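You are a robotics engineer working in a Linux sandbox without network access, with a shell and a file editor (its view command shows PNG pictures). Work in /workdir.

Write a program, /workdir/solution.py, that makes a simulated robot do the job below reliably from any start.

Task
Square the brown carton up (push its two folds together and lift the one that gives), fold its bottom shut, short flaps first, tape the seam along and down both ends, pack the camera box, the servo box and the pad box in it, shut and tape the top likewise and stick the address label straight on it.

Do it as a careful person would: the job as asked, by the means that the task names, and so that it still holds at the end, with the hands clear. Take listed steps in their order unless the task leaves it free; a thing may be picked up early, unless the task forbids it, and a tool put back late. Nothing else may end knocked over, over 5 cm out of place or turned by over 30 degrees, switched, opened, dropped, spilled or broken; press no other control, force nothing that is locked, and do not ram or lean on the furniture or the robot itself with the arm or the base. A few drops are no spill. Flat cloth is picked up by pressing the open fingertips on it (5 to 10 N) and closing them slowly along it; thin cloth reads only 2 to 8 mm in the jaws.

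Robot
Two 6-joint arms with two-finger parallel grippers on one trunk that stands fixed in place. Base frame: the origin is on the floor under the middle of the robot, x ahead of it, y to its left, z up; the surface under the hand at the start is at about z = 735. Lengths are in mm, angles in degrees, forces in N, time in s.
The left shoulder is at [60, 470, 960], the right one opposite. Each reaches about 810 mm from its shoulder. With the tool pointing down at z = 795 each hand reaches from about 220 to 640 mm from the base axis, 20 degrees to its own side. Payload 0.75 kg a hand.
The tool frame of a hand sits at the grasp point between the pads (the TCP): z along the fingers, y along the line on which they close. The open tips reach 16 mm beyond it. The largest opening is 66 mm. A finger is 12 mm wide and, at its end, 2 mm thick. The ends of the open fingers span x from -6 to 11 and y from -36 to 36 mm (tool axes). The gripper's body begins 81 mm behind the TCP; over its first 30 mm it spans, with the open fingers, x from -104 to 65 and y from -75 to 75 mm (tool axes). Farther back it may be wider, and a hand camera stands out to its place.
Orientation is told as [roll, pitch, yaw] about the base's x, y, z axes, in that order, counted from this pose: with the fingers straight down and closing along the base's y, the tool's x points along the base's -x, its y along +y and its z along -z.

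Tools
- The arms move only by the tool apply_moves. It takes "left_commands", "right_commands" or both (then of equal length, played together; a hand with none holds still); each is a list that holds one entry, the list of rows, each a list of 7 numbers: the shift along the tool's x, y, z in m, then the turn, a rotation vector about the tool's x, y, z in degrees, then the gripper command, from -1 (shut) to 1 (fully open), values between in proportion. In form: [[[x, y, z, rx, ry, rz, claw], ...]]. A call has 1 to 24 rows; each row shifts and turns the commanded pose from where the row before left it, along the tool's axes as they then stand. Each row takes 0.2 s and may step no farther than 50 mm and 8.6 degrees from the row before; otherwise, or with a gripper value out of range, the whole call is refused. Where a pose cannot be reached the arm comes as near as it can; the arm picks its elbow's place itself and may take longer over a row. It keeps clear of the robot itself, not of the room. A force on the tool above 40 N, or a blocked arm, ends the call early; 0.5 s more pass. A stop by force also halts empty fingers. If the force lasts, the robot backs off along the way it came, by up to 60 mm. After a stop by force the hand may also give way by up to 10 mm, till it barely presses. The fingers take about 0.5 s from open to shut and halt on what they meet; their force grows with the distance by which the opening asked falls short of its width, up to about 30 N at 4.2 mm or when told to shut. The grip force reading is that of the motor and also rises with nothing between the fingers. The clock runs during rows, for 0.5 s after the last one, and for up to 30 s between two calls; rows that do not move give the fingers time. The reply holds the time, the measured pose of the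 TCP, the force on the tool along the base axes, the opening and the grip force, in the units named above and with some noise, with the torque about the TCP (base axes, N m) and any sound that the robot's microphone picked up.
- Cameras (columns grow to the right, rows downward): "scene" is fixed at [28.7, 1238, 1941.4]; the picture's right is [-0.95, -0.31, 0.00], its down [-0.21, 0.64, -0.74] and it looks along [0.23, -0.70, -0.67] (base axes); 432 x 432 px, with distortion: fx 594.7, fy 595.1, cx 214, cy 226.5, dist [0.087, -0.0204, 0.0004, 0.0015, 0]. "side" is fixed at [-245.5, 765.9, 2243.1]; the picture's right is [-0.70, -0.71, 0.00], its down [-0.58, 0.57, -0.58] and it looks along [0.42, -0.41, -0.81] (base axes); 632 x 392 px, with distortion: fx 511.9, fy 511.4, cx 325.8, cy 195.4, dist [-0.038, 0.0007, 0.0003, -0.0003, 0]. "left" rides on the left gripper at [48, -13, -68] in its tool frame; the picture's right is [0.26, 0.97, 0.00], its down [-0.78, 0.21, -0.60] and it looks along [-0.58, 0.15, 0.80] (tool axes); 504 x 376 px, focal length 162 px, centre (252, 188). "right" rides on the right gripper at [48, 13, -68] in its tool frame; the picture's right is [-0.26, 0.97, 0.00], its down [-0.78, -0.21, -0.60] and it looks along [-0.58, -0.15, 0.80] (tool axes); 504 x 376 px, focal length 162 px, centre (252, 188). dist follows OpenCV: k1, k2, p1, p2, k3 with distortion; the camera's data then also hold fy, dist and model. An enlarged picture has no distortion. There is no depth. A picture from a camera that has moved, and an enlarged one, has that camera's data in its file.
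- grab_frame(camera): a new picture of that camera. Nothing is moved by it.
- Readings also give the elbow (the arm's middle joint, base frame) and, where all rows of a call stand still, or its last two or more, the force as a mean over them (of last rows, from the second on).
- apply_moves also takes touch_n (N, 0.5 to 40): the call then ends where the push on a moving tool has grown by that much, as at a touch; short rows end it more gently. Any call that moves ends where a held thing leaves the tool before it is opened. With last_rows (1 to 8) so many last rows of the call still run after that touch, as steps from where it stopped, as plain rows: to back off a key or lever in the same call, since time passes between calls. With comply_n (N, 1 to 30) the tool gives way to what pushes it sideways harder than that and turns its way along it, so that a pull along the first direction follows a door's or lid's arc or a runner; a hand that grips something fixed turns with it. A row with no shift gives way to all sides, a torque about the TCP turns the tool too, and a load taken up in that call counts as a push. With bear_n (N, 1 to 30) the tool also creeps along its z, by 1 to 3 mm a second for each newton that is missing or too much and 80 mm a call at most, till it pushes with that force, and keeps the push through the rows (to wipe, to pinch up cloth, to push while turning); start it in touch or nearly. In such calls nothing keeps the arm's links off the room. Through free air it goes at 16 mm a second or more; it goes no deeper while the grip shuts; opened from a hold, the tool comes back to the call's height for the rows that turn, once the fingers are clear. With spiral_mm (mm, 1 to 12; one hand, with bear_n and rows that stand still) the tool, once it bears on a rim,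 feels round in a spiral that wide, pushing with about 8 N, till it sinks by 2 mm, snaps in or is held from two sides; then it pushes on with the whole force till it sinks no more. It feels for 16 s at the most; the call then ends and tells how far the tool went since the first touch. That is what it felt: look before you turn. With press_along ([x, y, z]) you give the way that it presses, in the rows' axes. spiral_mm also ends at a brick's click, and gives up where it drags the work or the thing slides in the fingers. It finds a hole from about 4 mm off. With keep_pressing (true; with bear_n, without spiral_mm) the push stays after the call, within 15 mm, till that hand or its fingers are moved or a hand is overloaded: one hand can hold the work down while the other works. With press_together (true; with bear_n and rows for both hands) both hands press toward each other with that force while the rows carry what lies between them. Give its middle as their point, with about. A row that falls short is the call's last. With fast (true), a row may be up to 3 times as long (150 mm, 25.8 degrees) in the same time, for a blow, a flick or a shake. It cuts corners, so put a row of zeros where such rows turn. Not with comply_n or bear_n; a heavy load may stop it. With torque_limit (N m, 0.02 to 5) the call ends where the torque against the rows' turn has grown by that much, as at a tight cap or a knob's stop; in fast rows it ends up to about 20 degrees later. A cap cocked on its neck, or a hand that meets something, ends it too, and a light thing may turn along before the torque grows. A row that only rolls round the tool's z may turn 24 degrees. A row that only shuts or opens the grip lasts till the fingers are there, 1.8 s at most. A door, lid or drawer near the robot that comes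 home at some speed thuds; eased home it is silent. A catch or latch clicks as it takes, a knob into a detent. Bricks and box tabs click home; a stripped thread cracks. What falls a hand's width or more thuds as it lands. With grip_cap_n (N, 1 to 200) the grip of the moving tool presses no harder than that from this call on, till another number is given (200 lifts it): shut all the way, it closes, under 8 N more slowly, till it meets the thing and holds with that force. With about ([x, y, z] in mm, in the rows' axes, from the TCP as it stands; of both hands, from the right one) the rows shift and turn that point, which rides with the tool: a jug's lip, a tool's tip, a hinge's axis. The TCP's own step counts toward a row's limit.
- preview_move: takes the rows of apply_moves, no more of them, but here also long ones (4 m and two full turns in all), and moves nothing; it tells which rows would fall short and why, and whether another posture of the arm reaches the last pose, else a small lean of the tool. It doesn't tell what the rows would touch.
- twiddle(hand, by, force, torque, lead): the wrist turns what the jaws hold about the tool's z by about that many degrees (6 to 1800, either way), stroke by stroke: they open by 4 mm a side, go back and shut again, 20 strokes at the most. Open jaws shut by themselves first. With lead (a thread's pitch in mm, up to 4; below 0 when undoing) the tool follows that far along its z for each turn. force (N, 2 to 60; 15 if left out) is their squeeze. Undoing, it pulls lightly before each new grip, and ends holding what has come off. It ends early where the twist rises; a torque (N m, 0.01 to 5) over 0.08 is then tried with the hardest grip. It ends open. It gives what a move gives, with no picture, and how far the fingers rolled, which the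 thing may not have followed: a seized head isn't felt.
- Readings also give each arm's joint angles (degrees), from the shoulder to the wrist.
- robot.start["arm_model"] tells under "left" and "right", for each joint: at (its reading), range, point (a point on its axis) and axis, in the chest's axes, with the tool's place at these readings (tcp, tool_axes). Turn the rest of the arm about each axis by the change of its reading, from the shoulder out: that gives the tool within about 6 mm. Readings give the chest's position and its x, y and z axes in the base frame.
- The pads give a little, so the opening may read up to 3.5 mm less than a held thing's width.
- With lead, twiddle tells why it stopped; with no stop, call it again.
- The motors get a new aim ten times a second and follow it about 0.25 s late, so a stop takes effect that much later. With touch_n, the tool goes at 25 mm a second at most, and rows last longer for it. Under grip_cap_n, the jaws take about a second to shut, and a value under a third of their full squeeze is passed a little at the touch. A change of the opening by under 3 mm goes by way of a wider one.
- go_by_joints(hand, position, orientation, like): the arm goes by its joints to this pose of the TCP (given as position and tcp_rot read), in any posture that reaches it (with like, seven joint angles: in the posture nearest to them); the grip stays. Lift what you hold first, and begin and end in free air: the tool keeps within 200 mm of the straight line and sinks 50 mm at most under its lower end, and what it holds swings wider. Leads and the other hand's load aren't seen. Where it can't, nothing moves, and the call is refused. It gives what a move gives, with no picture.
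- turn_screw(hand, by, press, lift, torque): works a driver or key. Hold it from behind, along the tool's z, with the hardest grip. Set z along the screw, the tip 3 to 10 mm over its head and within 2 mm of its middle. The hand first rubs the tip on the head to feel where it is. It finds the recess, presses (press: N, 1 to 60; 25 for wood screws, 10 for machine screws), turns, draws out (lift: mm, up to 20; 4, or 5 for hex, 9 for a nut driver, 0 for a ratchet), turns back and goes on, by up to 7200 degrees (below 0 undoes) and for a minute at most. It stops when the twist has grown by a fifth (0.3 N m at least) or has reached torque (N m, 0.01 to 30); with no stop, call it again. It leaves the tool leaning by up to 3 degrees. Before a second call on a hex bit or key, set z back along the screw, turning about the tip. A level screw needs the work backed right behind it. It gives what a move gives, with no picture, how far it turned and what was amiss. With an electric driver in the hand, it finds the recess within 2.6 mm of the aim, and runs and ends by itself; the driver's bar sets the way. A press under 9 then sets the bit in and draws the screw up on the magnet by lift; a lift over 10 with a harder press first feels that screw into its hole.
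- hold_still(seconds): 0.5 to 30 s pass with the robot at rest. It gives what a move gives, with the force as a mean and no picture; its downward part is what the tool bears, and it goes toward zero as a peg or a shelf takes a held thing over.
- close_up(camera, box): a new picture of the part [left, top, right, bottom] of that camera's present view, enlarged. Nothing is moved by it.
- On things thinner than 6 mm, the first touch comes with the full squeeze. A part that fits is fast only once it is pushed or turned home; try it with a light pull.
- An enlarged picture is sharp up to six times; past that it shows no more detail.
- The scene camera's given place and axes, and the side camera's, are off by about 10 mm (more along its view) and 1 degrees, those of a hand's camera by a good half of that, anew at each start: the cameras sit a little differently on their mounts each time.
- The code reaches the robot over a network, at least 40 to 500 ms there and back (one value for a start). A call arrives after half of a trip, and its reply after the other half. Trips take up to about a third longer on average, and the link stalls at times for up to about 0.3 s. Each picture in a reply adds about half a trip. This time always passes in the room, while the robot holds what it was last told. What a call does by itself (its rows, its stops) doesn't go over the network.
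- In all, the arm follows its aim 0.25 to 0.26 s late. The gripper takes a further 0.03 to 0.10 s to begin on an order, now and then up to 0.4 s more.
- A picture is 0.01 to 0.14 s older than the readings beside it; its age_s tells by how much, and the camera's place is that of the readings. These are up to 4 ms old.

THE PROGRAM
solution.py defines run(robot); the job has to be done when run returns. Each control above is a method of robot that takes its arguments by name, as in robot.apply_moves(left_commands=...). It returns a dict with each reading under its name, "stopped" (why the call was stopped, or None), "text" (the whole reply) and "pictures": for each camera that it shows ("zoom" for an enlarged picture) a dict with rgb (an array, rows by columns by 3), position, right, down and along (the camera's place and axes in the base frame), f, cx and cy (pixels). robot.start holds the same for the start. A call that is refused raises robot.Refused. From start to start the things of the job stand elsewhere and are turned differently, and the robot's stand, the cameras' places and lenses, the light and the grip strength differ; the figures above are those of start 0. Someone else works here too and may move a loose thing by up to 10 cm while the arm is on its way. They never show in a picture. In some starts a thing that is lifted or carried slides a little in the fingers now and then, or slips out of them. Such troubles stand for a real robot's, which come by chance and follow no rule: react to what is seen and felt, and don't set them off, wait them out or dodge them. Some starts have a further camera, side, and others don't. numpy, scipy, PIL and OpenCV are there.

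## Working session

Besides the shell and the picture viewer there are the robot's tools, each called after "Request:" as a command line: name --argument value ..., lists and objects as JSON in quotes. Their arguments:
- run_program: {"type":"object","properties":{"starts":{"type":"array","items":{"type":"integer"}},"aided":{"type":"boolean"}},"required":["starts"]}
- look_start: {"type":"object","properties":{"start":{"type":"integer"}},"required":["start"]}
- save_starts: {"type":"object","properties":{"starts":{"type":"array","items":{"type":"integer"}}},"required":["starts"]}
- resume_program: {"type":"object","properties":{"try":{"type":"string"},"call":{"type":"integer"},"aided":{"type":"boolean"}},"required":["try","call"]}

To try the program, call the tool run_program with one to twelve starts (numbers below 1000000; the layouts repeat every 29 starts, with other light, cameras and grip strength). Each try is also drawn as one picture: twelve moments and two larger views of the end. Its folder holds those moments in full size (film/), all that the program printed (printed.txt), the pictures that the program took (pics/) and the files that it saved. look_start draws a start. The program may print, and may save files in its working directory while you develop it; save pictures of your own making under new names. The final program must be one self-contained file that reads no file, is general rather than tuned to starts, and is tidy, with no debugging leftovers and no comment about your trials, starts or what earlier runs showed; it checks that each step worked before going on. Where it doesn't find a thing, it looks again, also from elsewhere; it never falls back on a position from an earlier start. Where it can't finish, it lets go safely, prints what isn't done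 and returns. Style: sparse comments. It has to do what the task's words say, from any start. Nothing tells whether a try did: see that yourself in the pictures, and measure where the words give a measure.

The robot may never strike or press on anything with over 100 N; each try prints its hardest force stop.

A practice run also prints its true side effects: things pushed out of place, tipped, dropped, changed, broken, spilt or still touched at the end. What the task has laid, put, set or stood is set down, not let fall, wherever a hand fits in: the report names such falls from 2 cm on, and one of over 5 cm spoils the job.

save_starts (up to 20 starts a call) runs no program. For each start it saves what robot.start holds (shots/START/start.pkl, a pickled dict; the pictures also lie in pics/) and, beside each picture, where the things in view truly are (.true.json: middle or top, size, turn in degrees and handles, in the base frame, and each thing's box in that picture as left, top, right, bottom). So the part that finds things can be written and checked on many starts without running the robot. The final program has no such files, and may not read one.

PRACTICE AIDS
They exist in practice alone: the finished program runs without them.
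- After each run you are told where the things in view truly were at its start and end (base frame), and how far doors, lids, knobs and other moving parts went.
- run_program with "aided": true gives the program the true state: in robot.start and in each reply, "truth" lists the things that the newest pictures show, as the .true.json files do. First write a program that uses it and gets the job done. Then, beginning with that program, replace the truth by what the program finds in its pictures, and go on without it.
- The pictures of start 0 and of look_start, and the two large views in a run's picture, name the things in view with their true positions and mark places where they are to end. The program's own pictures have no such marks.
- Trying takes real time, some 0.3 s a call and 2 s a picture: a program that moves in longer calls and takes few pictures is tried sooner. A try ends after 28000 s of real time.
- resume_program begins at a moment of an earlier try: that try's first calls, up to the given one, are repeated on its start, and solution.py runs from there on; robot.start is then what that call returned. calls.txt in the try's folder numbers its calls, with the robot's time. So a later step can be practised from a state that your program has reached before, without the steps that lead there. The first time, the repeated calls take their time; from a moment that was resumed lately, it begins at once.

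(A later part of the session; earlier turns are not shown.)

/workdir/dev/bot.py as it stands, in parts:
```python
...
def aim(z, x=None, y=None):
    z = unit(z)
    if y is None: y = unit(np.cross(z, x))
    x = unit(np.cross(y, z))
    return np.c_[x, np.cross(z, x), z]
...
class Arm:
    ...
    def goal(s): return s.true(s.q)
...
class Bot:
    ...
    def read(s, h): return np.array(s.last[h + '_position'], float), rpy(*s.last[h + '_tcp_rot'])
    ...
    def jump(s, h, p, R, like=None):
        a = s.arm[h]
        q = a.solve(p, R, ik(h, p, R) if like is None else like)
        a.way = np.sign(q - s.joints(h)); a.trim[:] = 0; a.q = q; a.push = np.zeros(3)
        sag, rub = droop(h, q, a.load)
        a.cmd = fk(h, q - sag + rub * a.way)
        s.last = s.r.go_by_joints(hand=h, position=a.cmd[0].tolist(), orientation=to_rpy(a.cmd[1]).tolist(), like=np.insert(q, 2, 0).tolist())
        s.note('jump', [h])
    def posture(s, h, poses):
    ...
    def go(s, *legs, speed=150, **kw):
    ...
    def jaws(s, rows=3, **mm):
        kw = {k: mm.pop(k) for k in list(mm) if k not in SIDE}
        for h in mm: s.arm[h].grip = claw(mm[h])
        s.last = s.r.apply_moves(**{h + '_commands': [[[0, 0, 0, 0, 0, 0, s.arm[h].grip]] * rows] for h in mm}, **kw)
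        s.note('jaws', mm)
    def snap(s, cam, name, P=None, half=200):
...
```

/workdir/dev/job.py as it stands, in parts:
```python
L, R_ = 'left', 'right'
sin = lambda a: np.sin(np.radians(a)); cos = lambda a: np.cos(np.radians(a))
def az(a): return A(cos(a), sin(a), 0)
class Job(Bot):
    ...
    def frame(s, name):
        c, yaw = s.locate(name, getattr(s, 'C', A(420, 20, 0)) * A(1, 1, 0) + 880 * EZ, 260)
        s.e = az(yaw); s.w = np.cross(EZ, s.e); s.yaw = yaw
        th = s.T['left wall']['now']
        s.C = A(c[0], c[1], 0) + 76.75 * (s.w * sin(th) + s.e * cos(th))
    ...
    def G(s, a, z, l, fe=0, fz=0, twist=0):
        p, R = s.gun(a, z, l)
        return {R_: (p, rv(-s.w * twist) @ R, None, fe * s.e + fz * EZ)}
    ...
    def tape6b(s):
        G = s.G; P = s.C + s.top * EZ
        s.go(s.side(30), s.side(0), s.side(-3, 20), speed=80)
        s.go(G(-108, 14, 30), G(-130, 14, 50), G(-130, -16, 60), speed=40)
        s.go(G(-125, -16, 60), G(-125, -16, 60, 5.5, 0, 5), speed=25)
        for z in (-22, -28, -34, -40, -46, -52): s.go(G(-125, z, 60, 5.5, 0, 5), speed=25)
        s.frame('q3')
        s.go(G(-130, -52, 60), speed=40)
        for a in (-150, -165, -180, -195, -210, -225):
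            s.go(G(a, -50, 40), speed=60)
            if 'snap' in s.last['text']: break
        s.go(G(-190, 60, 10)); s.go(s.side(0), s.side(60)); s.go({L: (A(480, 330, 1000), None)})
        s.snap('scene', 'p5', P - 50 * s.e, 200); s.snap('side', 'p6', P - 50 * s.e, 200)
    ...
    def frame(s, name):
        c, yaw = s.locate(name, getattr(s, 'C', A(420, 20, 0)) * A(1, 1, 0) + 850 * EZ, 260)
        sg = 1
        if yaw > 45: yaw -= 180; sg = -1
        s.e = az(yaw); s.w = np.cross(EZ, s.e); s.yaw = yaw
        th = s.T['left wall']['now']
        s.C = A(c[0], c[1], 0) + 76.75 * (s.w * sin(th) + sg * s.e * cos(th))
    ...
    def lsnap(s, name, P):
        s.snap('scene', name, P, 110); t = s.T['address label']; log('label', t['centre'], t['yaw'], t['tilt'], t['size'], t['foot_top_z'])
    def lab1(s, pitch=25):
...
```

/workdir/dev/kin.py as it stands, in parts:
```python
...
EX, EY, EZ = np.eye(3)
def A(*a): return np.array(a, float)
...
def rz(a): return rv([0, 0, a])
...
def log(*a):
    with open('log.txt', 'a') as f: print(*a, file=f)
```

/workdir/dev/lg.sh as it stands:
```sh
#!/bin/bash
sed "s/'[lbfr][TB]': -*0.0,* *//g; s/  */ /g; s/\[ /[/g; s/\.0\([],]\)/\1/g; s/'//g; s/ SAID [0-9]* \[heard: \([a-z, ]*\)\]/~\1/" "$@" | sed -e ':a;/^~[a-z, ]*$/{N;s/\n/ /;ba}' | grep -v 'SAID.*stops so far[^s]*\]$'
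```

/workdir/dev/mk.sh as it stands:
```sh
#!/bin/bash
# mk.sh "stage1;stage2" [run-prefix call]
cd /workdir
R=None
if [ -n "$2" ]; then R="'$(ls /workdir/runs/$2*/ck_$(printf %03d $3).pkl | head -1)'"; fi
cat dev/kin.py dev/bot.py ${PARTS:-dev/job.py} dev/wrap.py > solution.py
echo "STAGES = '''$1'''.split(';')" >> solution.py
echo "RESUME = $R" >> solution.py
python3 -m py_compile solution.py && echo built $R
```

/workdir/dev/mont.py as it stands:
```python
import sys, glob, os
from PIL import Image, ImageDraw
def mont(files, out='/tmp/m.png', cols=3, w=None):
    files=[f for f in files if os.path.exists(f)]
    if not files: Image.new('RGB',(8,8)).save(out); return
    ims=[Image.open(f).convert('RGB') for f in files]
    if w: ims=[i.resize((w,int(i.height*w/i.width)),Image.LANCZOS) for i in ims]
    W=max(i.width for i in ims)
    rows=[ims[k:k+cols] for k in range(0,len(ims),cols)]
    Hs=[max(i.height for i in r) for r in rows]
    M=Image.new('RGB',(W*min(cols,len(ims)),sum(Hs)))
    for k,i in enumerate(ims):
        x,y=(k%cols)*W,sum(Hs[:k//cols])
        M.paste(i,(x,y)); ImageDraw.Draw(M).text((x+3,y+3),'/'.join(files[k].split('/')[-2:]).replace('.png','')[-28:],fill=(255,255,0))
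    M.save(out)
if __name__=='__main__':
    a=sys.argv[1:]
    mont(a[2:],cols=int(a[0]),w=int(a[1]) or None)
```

```bash
cd /workdir; d=$(ls -d runs/* | tail -1); dev/lg.sh $d/log.txt | grep -v truth | cut -c1-200 ; python3 dev/mont.py 4 400 $d/a[0-7].png
```

```text
===== lab1 call 0
10.8395700409161 [22.2 10.6 156.7 -143.6 54.5 81.7]
4 jump r [404.9 -433.6 866.8] err [0.9 -0.3 0.5] [0.1 -0.4 -0.1] F [2.7 1.7 -4.1] op 66.1 
5 move r [419.7 -436.2 814.8] err [1.5 1.7 0.2] [0.1 -0.5 -0.1] F [-1.3 0.2 3.1] op 23.5 
7 move r [446.3 -440.9 813.8] err [1.1 0.8 -0.1] [-0.2 0. 0.1] F [-3.2 0.3 1.9] op 23.5 
label [498, -450, 810] -100.0 0 [76, 100, 0] [809, 811]
9 jaws r [446.3 -440.9 813.8] err [1.8 0.8 0.8] [-0.6 -0.1 0.1] F [-14.4 0.3 13. ] op 3.7 
label [498, -450, 811] -100.0 0 [76, 100, 0] [810, 813]
11 move r [424.6 -437.1 821.8] err [0.7 -0.6 -0.2] [0. -0.2 0.1] F [2.4 0.1 -4. ] op 0.5 
label [474, -448, 814] -100.0 14 [76, 100, 0] [806, 822]
14 move r [395.1 -431.9 831.8] err [0.9 -0.6 0.6] [-0.1 -0.5 -0.1] F [3.2 0.3 -4.6] op 0.5 
label [446, -442, 821] -100.0 11 [76, 100, 0] [810, 832]
16 move r [360.6 -425.8 846.8] err [0.9 -0.3 1.2] [0. -0.4 0. ] F [2.5 1.1 -4.2] op 0.5 
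label [405, -435, 820] -100.0 35 [76, 100, 0] [793, 847]
19 move r [360.6 -425.8 916.8] err [-0.9 0.3 0.8] [-0.3 0.1 0.2] F [-0.8 -0.6 -4. ] op 0.5 
label [403, -434, 890] -100.0 35 [76, 100, 0] [863, 917]
===== done lab1 call 16
```

View /tmp/m.png

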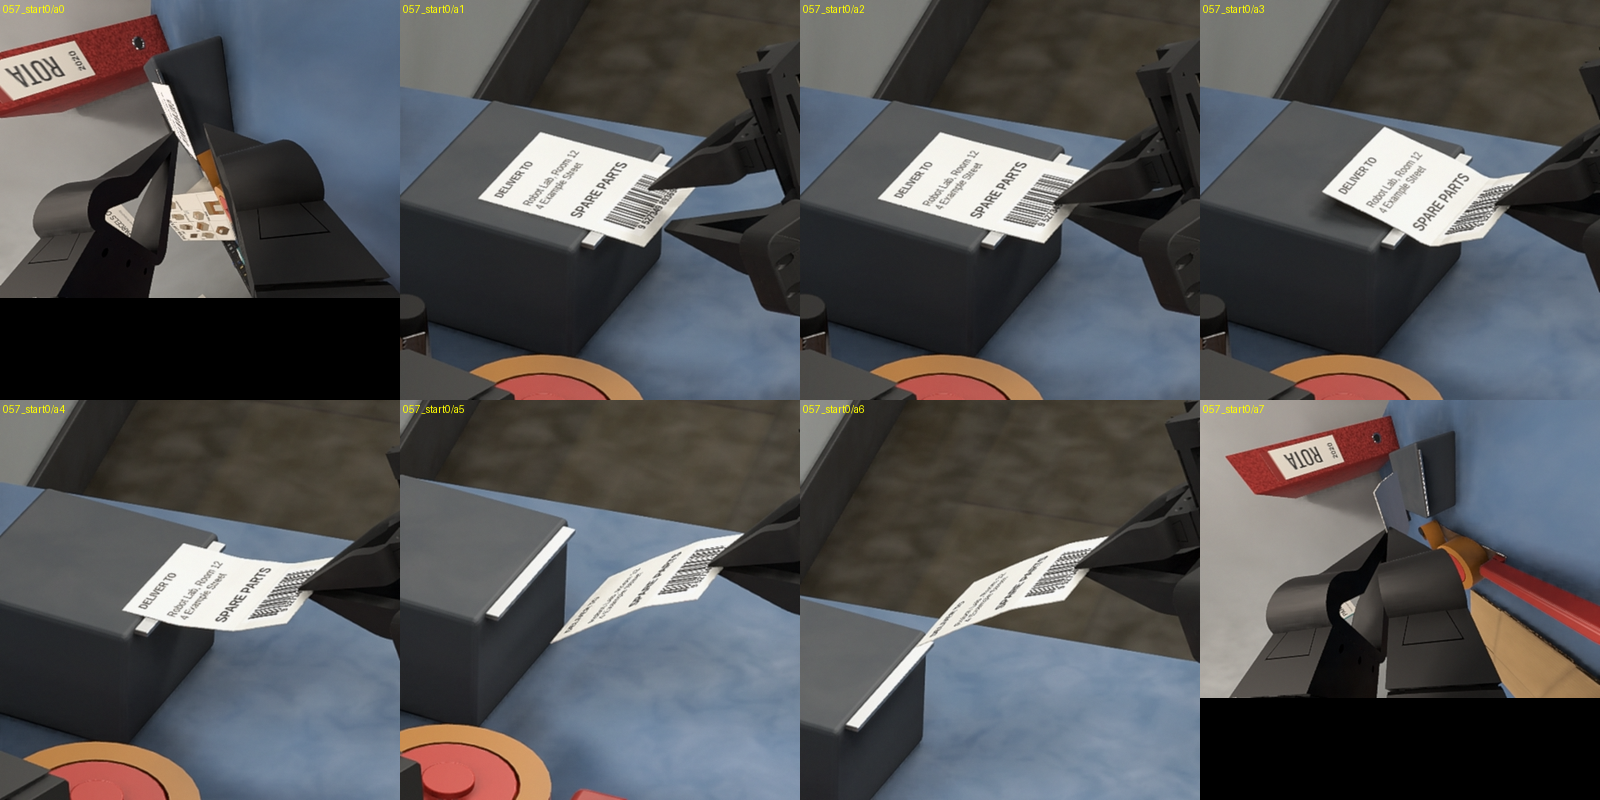

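```bash
cd /workdir; python3 - <<'E'
s=open('dev/job.py').read()
s=s.replace("G(-130, -16, 60), speed=40)","G(-130, -16, 62), speed=40)").replace("s.go(G(-125, -16, 60), G(-125, -16, 60, 5.5, 0, 5), speed=25)","s.go(G(-125, -16, 62), G(-125, -16, 62, 5, 0, 7), speed=25)")
s=s.replace("for z in (-22, -28, -34, -40, -46, -52): s.go(G(-125, z, 60, 5.5, 0, 5), speed=25)","for z in (-22, -28, -34, -40, -43, -46, -49): s.go(G(-125, z, 62, 5, 0, 7), speed=25)").replace("s.go(G(-130, -52, 60), speed=40)","s.go(G(-132, -49, 62), speed=40)")
s=s.replace("for a in (-150, -165, -180, -195, -210, -225):\n            s.go(G(a, -50, 40), speed=60)\n            if 'snap' in s.last['text']: break","for a in (-150, -165, -180, -195, -210, -225):\n            s.go(G(a, -45, 45), speed=60)\n            if 'snap' in s.last['text']: break\n        s.go(G(a - 10, -35, 40), speed=60)")
s+='''    def lab1(s, pitch=30):
        Lc = A(498, -450, 810); d = az(-10); E = Lc - 50 * d
        R = aim(d * cos(pitch) - EZ * sin(pitch), x=np.cross(d, EZ))
        tip = lambda a, z, g=None: {R_: (E + a * d + z * EZ - R @ A(0, 0, 16), R, g)}
        s.go({R_: (s.arm[R_].goal[0] + 60 * EZ, None)})
        poses = [tip(-20, 100)[R_], tip(12, 0)[R_], tip(-30, 100)[R_], s.lay(-100, 100)[R_], s.lay(-88, 5)[R_]]
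        for k in (0, 180):
            ease, q = s.posture(R_, [(p, R1 @ rz(k)) for p, R1, *_ in poses]); log(k, ease, q)
        ease, q = s.posture(R_, poses)
        s.jump(R_, *poses[0][:2], like=q); s.go(tip(-15, -2, 24))
        s.go(tip(11, -2), speed=40)
        s.jaws(right=0, rows=4); s.lsnap('a2', Lc)
        s.go(tip(-10, 12), tip(-30, 60), speed=40); s.go(tip(-30, 150)); s.lsnap('a3', Lc + 100 * EZ)
    def lay(s, a, z, g=None, pitch=35):
        R = aim(s.e * cos(pitch) - EZ * sin(pitch), x=-s.w)
        return {R_: (s.C + (50 + a) * s.e - 32 * s.w + (s.top + z) * EZ - R @ A(0, 0, 16), R, g)}
    def rub(s, a, z, f=0, wv=-32):
        R = aim(rz(-60) @ s.e * sin(35) - EZ * cos(35), x=-EZ)
        return {L: (s.C + a * s.e + wv * s.w + (s.top + z) * EZ - R @ A(5, 0, 16), R, 0, -f * EZ)}
    def lab2(s):
        s.frame('c0'); P = s.C - 32 * s.w + s.top * EZ
        def see(n):
            s.snap('side', n, P, 120); t = s.T['address label']; d = A(*t['centre']) - s.C
            log('label %.1f %.1f %.1f' % (d @ s.e, d @ s.w, d[2]), t['yaw'] - s.yaw, t['tilt'], t['foot_top_z'])
        s.go(s.lay(-62, 130)); s.go(s.lay(-62, 80)); see('c0')
        s.go(s.lay(-64, 58), speed=30); see('c1')
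        s.go(s.lay(-76, 40), s.lay(-83, 25), speed=30); see('c2')
        s.go(s.lay(-87, 8), speed=30); see('c3')
        s.go(s.rub(60, 90, wv=60), s.rub(38, 40)); s.go(s.rub(38, 2), s.rub(38, -1, 6), speed=40); see('c4')
        s.go(s.rub(20, -1, 6), s.rub(5, -1, 6), speed=30); see('c5')
        s.go(s.lay(-87, 11, 10)); s.go(s.lay(-100, 11), s.lay(-125, 15), speed=30); see('c6')
        s.go(s.lay(-150, 80), speed=80)
        s.go(s.rub(-20, -1, 6), s.rub(-44, -1, 6), speed=30); s.go(s.rub(-44, 60), s.rub(30, 100, wv=120)); see('c7')
'''
open('dev/job.py','w').write(s)
E
dev/mk.sh "tape6b;put_gun;lab1;lab2" 054 337
```

```text
built '/workdir/runs/054_start0/ck_337.pkl'
```

Request:
resume_program --try "054_start0" --call 337 --aided true

```text
start 0: the program ran to its end; ended at 638 s after 58 calls; force stops 0; side effects: pk label is still touched; picture: runs/058_start0/film.png
truly, at the start (base frame, mm): brown carton middle [361.0, 96.0, 737.0], turned -94.0 degrees; camera box middle [613.0, 236.0, 752.0], turned 89.0 degrees; brown carton inside top [317.0, 99.0, 813.0], turned -94.0 degrees; servo box middle [523.0, 282.0, 755.0], turned -104.0 degrees; pad box middle [439.0, 391.0, 751.0], turned 6.0 degrees; address label middle [498.0, -450.0, 810.0], turned -100.0 degrees; ball of twine middle [435.0, 520.0, 770.0], turned -90.0 degrees; brown carton back bottom flap middle [261.0, -47.0, 746.0], turned to 0.0 degrees (shut 90.0, open 0.0); brown carton back wall middle [350.0, -54.0, 746.0], turned to 178.0 degrees (shut 90.0, open 0.0); brown carton left wall middle [364.0, 131.0, 743.0], turned to 2.0 degrees (shut 90.0, open 0.0); brown carton left top flap middle [449.0, 124.0, 743.0], turned to 0.0 degrees (shut 90.0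, open 0.0); brown carton back top flap middle [438.0, -61.0, 746.0], turned to 0.0 degrees (shut 90.0, open 0.0); brown carton front bottom flap middle [273.0, 103.0, 737.0], turned to 0.0 degrees (shut 90.0, open 0.0); brown carton left bottom flap middle [279.0, 137.0, 743.0], turned to 0.0 degrees (shut 90.0, open 0.0); brown carton front top flap middle [450.0, 89.0, 737.0], turned to 0.0 degrees (shut 90.0, open 0.0); red tape gun middle [433.0, -275.0, 764.0], turned -5.0 degrees
truly, at the end (base frame, mm): brown carton middle [354.0, -51.0, 787.0], turned 148.0 degrees; address label middle [381.0, -16.0, 845.0], turned -123.0 degrees; brown carton front top flap middle [374.0, -19.0, 838.0], turned to 90.3 degrees (shut 90.0, open 0.0); brown carton right top flap middle [333.0, 54.0, 834.0], turned to 90.0 degrees (shut 90.0, open 0.0); brown carton left top flap middle [457.0, -26.0, 834.0], turned to 90.0 degrees (shut 90.0, open 0.0); brown carton back top flap middle [415.0, 47.0, 838.0], turned to 90.2 degrees (shut 90.0, open 0.0); brown carton right wall middle [300.0, 74.0, 787.0], turned to 89.6 degrees (shut 90.0, open 0.0); brown carton right bottom flap middle [333.0, 54.0, 740.0], turned to 89.7 degrees (shut 90.0, open 0.0); brown carton back wall middle [435.0, 79.0, 787.0], turned to 90.4 degrees (shut 90.0, open 0.0); red tape gun middle [435.0, -275.0, 764.0], turned -6.0 degrees; leaflet middle [789.0, 70.0, 868.0], turned -97.0 degrees
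truly, parts that move: brown carton back bottom flap turns from 90 (shut) to 0 (open) degrees: 0 at the start, 0 to 90 on the way, 90 at the end; brown carton back wall turns from 90 (shut) to 0 (open) degrees: 178 at the start, 90.4 to 178 on the way, 90.4 at the end; brown carton left wall turns from 90 (shut) to 0 (open) degrees: 2 at the start, 2 to 89.6 on the way, 89.6 at the end; brown carton left top flap turns from 90 (shut) to 0 (open) degrees: 0 at the start, 0 to 92.5 on the way, 90 at the end; brown carton back top flap turns from 90 (shut) to 0 (open) degrees: 0 at the start, 0 to 90.5 on the way, 90.2 at the end; brown carton front bottom flap turns from 90 (shut) to 0 (open) degrees: 0 at the start, 0 to 0 on the way, 0 at the end; brown carton left bottom flap turns from 90 (shut) to 0 (open) degrees: 0 at the start, 0 to 89.8 on the way, 89.7 at the end; brown carton front top flap turns from 90 (shut) to 0 (open) degrees: 0 at the start, 0 to 90.5 on the way, 90.3 at the end
```

```bash
cd /workdir; d=$(ls -d runs/* | tail -1); dev/lg.sh $d/log.txt | grep -v 'truth' | sed 's/ {.*//; s/\] \[[-0-9. ]*\] F/] F/; s/move \(.\) \[[^]]*\]/\1/' | cut -c1-160 | sed '/== put_gun/,/done put_gun/d' ; python3 dev/mont.py 4 400 $d/a[23].png $d/c[0-7].png
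```

```text
===== tape6b call 337
548 l err [0.6 -0.5 2.8] F [0.3 3.3 33.2] op 0.0 
553 r err [-1. 1.3 -2.7] F [0.3 -6. -1.9] op 21.8 
~rip 554 r err [-4.4 2.4 -1.9] F [-5. -0.2 -1.9] op 23.3 
556 r err [-3.2 1.7 -1.8] F [-4.5 -1.2 -0.3] op 23.5 
557 r err [-2.7 2.5 -1. ] F [-4.9 -2.6 -0.8] op 23.5 
558 r err [-2.2 2.6 -1.2] F [-5.5 -2.9 -0.7] op 23.5 
~rip 559 r err [-2.3 2.5 -1.6] F [-5.8 -2.6 -1.6] op 23.5 
560 r err [-2.1 2.8 -0.2] F [-5.7 -2.9 -0.7] op 23.5 
561 r err [-1.9 3.3 -1.4] F [-4.2 -2.4 -0.5] op 23.5 
~snap, rip 562 r err [-1.8 3.2 -0.5] F [-4.3 -0.9 -2.1] op 23.5 
563 r err [-0.1 1.5 -3.6] F [0.3 -6.2 -2.1] op 23.6 
565 r err [-0.1 0.4 1.9] F [0.4 6.8 -6.4] op 23.6 
566 r err [-0.2 -0.4 -2.1] F [-0.5 -6.3 -2.4] op 23.6 
567 r err [-0.6 0.8 -2. ] F [0.7 -5.9 -2.4] op 23.6 
~snap 568 r err [-1.1 0.3 -2.4] F [0.9 -5.6 -2. ] op 23.6 
569 r err [0.5 2.5 1.8] F [-1.1 7.3 -6.5] op 23.6 
571 r err [1. 2.3 2. ] F [0.4 5.7 -5.4] op 22.6 
574 l err [-0.1 -1. 1.4] F [-0.2 0.1 -1.9] op 0.0 
577 l err [1.1 0.3 2.6] F [-0.5 -0.1 -2.1] op 0.0 
===== done tape6b call 359
===== lab1 call 370
600 r err [-1.2 0.5 0.6] F [0.5 0.1 -2.2] op 49.6 
0 5.535299718181122 [19.3 -6.5 151.8 -128.5 32.8 59.1]
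180 4.29169343080747 [19.3 -6.5 151.8 -128.5 32.8 -120.9]
603 jump r [415.4 -435.4 918. ] err [0.2 -0.4 0.8] F [3.5 2. -2.7] op 49.6 
605 r err [0.2 0.6 0.8] F [-3.3 -0.4 2.8] op 23.6 
606 r err [0.5 1.5 0.7] F [-2.4 -0.6 2.3] op 23.6 
608 jaws r [445.9 -440.8 816. ] err [0.5 1. 0. ] F [-16.9 0.5 9.6] op 4.0 
label [498, -450, 811] -100.0 0 [76, 100, 0] [810, 812]
612 r err [-0.6 0.6 0.5] F [3.8 0.6 -3.3] op 0.2 
614 r err [0.9 1.4 -0.2] F [0. -0.1 -2.1] op 0.2 
label [450, -441, 936] -100.0 39 [76, 100, 0] [905, 966]
===== done lab1 call 379
===== lab2 call 379
619 r err [0. -1.2 -1.6] F [-1.7 -10.2 -1.9] op 0.2 
620 r err [-1.8 0.6 -0.3] F [0.4 0.8 1.7] op 0.2 
label 17.5 -33.9 892.0 -90.0 43 [858, 925]
622 r err [-0.7 -0.4 -0.3] F [0.5 2.5 0.7] op 0.2 
label 17.5 -33.9 872.0 -90.0 41 [840, 904]
625 r err [0.2 0.3 -1.2] F [-1.4 -10.9 1. ] op 0.2 
label 7.5 -33.4 855.0 -90.0 15 [840, 870]
626 r err [2.1 0.2 7. ] F [-0.8 -1.5 4.2] op 0.2 
label 5.6 -32.3 850.0 -90.0 2 [840, 861]
631 l err [-3.1 3.3 -5.6] F [0.6 -0.6 1.9] op 0.0 
633 l err [-1. 0.1 2.3] F [-3.5 7.3 15.4] op 0.0 
label 5.0 -31.5 849.0 -90.0 0 [839, 858]
636 l err [5.9 1.5 3.2] F [11.2 -10.3 2.5] op 0.0 
label -5.5 -30.2 849.0 -89.0 0 [839, 858]
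638 r err [-11.6 7.5 -2.6] F [-3.8 12.6 -5.9] op 8.7 
Traceback (most recent call last):
 File "solution.py", line 659, in run
 try: eval(job. + name + ( if ( in name else ()))
 ~~~~^^^^^^^^^^^^^^^^^^^^^^^^^^^^^^^^^^^^^^^^^^^^^^^
 File "<string>", line 1, in <module>
 File "solution.py", line 631, in lab2
 s.go(s.lay(-87, 11, 10)); s.go(s.lay(-100, 11), s.lay(-125, 15), speed=30); see(c6)
 ~~~~^^^^^^^^^^^^^^^^^^^^^^^^^^^^^^^^^^^^^^^^^^^^
 File "solution.py", line 187, in go
 return s.play(tracks, **kw)
 ~~~~~~^^^^^^^^^^^^^^
 File "solution.py", line 148, in play
 q1 =
 ~~~~~~~~~~~~~~^^^^^^^^^^^^^^^^^^^^
 File "solution.py", line 90, in solve
 raise Stop(f{s.h} hand cannot reach
<run_path>.Stop: right hand cannot reach [320.7 24.9 862.7] [-55. 0. 56.] [78.6 69.1 27. -54. 105. 14. ]
```

View /tmp/m.png

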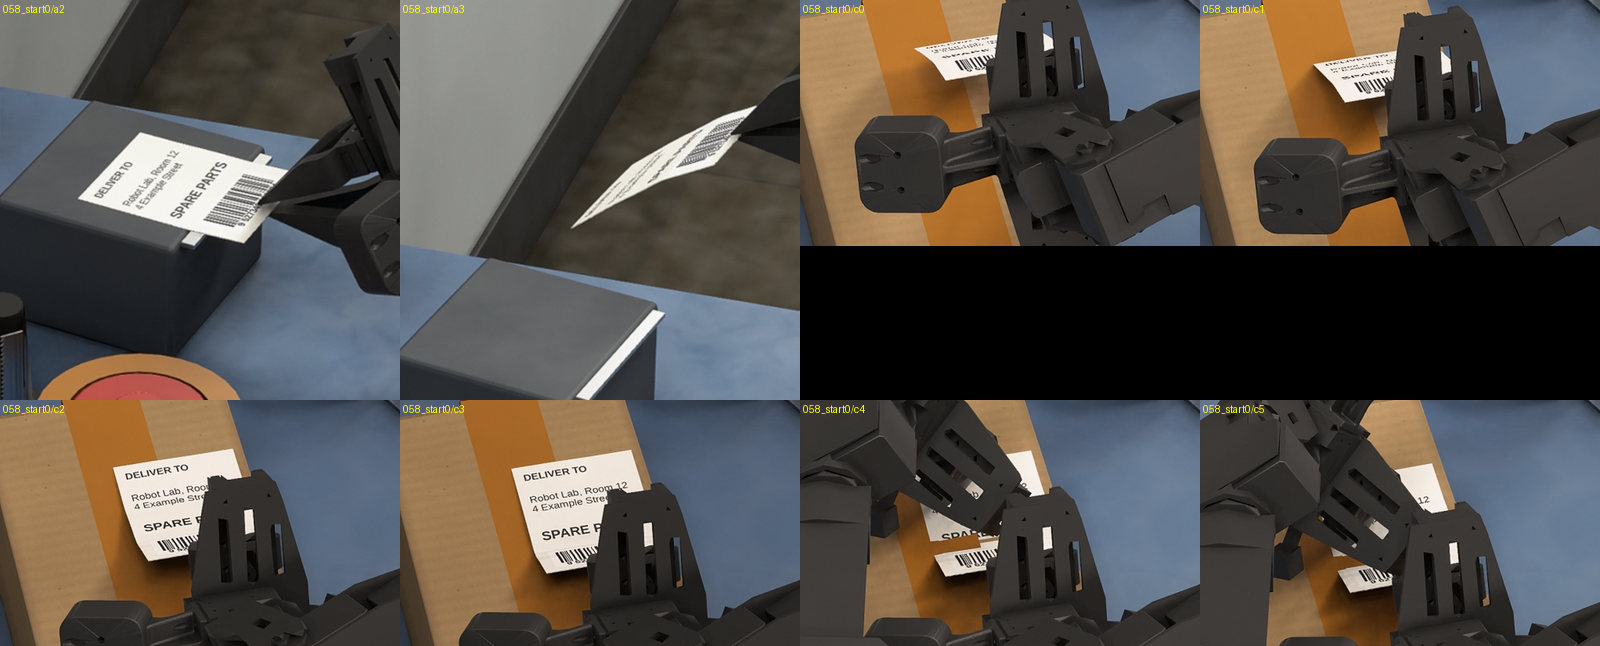

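```bash
cd /workdir; dev/lg.sh runs/045_start0/log.txt | grep -v truth | sed 's/\] \[[-0-9. ]*\] F/] F/' | cut -c1-110 | head -16; dev/lg.sh runs/044_start0/log.txt | grep  'rip' | sed 's/\] \[[-0-9. ]*\] F/] F/' | cut -c1-110
```

```text
===== tape6b call 115
196 move l [471. 28.5 925.5] err [0.1 -1.9 3.9] F [-0.2 0.7 26.6] op 0.0 
201 move r [212.6 148.3 1014. ] err [-2.2 0.1 -1.1] F [0.6 -5.2 -3.5] op 21.8 
~rip 203 move r [216.7 145.5 1014. ] err [-2.1 1.6 1.7] F [-4.1 7.6 -4.2] op 22.5 
~rip 204 move r [216.7 145.5 1008. ] err [-1.7 2. -0.1] F [-4.7 4.5 -0.9] op 23.0 
205 move r [216.7 145.5 1002. ] err [-1.5 2. -0.1] F [-5.1 5. -0.8] op 23.0 
206 move r [216.7 145.5 996. ] err [-0.5 1. -1.6] F [-5.4 4.4 -2. ] op 22.7 
~rip 207 move r [216.7 145.5 990. ] err [-0.4 0.6 -1.9] F [-4.5 3.7 -0.4] op 23.1 
208 move r [216.7 145.5 984. ] err [-0. 0.4 -1. ] F [-4.1 4.9 -1.6] op 23.1 
209 move r [216.7 145.5 978. ] err [0.2 0.2 -2.3] F [-4.4 4.1 -0.4] op 23.2 
210 move r [216.7 145.5 972. ] err [0.1 0.6 -3.2] F [-5. 3. -1.4] op 23.2 
212 move r [216.7 145.5 966. ] err [0.4 0.6 -2.3] F [-4.8 4. -1.5] op 23.2 
213 move r [212.6 148.3 966. ] err [-0.3 0.8 -2. ] F [-0.1 -5.3 -3.2] op 23.2 
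215 move r [235.6 132.2 1019.4] err [0.4 0.4 -0.2] F [0.2 6.6 -6.3] op 23.2 
216 move r [223.3 140.8 1019.4] err [-1.9 0.1 -3.4] F [-0.1 -5.7 -2.2] op 23.2 
217 move r [211. 149.4 1019.4] err [-1. -0.4 -2.5] F [0.5 -6.3 -2.9] op 23.2 
~rip 156 move r [628.4 -143.8 1007.3] err [0.8 -1.8 0.3] F [8.2 -3.5 -5.2] op 22.8 
~rip 157 move r [628.4 -143.8 1014.3] err [0. -0.7 -0.4] F [3.8 -3.1 -8.2] op 23.0 
~rip 161 move r [628.4 -143.8 1035.3] err [0.1 0.4 -1. ] F [4.2 -2.8 -8.5] op 23.0 
~rip 170 move r [543.5 -84.4 1101.4] err [-0.6 1.5 0.5] F [0.6 -0.2 8.4] op 21.8 
~rip 173 move r [517. -65.8 1103.3] err [0.7 -0.9 0.3] F [6. 2.9 0.1] op 21.8 
~rip 176 move r [490.4 -47.2 1104.3] err [-0. -0.1 0.4] F [4.4 3.2 0.8] op 21.8 
~rip 184 move r [456.6 -23.6 1104.5] err [1.5 -0.6 0.4] F [4.5 3.5 0.9] op 21.8 
~rip 186 move r [426.9 -2.8 1104.4] err [0.7 0.1 0.5] F [5.1 4. 1.1] op 21.8 
~rip, rip 188 move r [386.5 25.6 1104. ] err [-1.1 -1.1 0.8] F [1.7 -0.1 1.6] op 21.8 
~rip 190 move r [341. 57.4 1102.1] err [2.6 0.9 0.4] F [-1.4 -4.9 5.5] op 21.8 
~rip 192 move r [308. 80.5 1098.9] err [2.2 0.1 0.4] F [0.4 -4.2 4.2] op 21.8 
~rip 204 move r [216.7 145.5 1025. ] err [11.7 -2. 1.5] F [1.1 4.7 -5.2] op 21.8 
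~rip 207 move r [216.7 145.5 1004. ] err [11.1 -1.6 6.5] F [0.1 1.1 2.4] op 21.8 [-1.1 -0.2 -0.3 -0.8 -0.2 -5.
~rip 212 move r [214.2 147.2 983. ] err [-0.3 2.1 10.7] F [0.2 -6.1 4.5] op 24.8 [0. -0.3 -0.7 -0.6 -0.6 -5.7]
```

```bash
cd /workdir; ls; ls dev; wc -l dev/*.py; cat dev/mk.sh
```

```text
__pycache__
dev
pics
runs
shots
solution.py
start0
an1.py
an2.py
an3.py
an4.py
an5.py
an6.py
bot.py
dry.py
e1.py
e2.py
e3.py
e4.py
feas.py
fitk.py
fitk2.py
gmap.py
gun1.py
job.py
jt.py
kin.py
lay.py
lg.sh
lib0.py
mk.sh
mont.py
ortho.py
vis0.py
wrap.py
   30 dev/an1.py
   39 dev/an2.py
   11 dev/an3.py
   34 dev/an4.py
   48 dev/an5.py
   34 dev/an6.py
  166 dev/bot.py
   25 dev/dry.py
   28 dev/e1.py
   28 dev/e2.py
   35 dev/e3.py
   34 dev/e4.py
   22 dev/feas.py
   21 dev/fitk.py
   22 dev/fitk2.py
   23 dev/gmap.py
   27 dev/gun1.py
  412 dev/job.py
    8 dev/jt.py
   55 dev/kin.py
    6 dev/lay.py
   55 dev/lib0.py
   18 dev/mont.py
   21 dev/ortho.py
   73 dev/vis0.py
   32 dev/wrap.py
 1307 total
#!/bin/bash
# mk.sh "stage1;stage2" [run-prefix call]
cd /workdir
R=None
if [ -n "$2" ]; then R="'$(ls /workdir/runs/$2*/ck_$(printf %03d $3).pkl | head -1)'"; fi
cat dev/kin.py dev/bot.py ${PARTS:-dev/job.py} dev/wrap.py > solution.py
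echo "STAGES = '''$1'''.split(';')" >> solution.py
echo "RESUME = $R" >> solution.py
python3 -m py_compile solution.py && echo built $R
```

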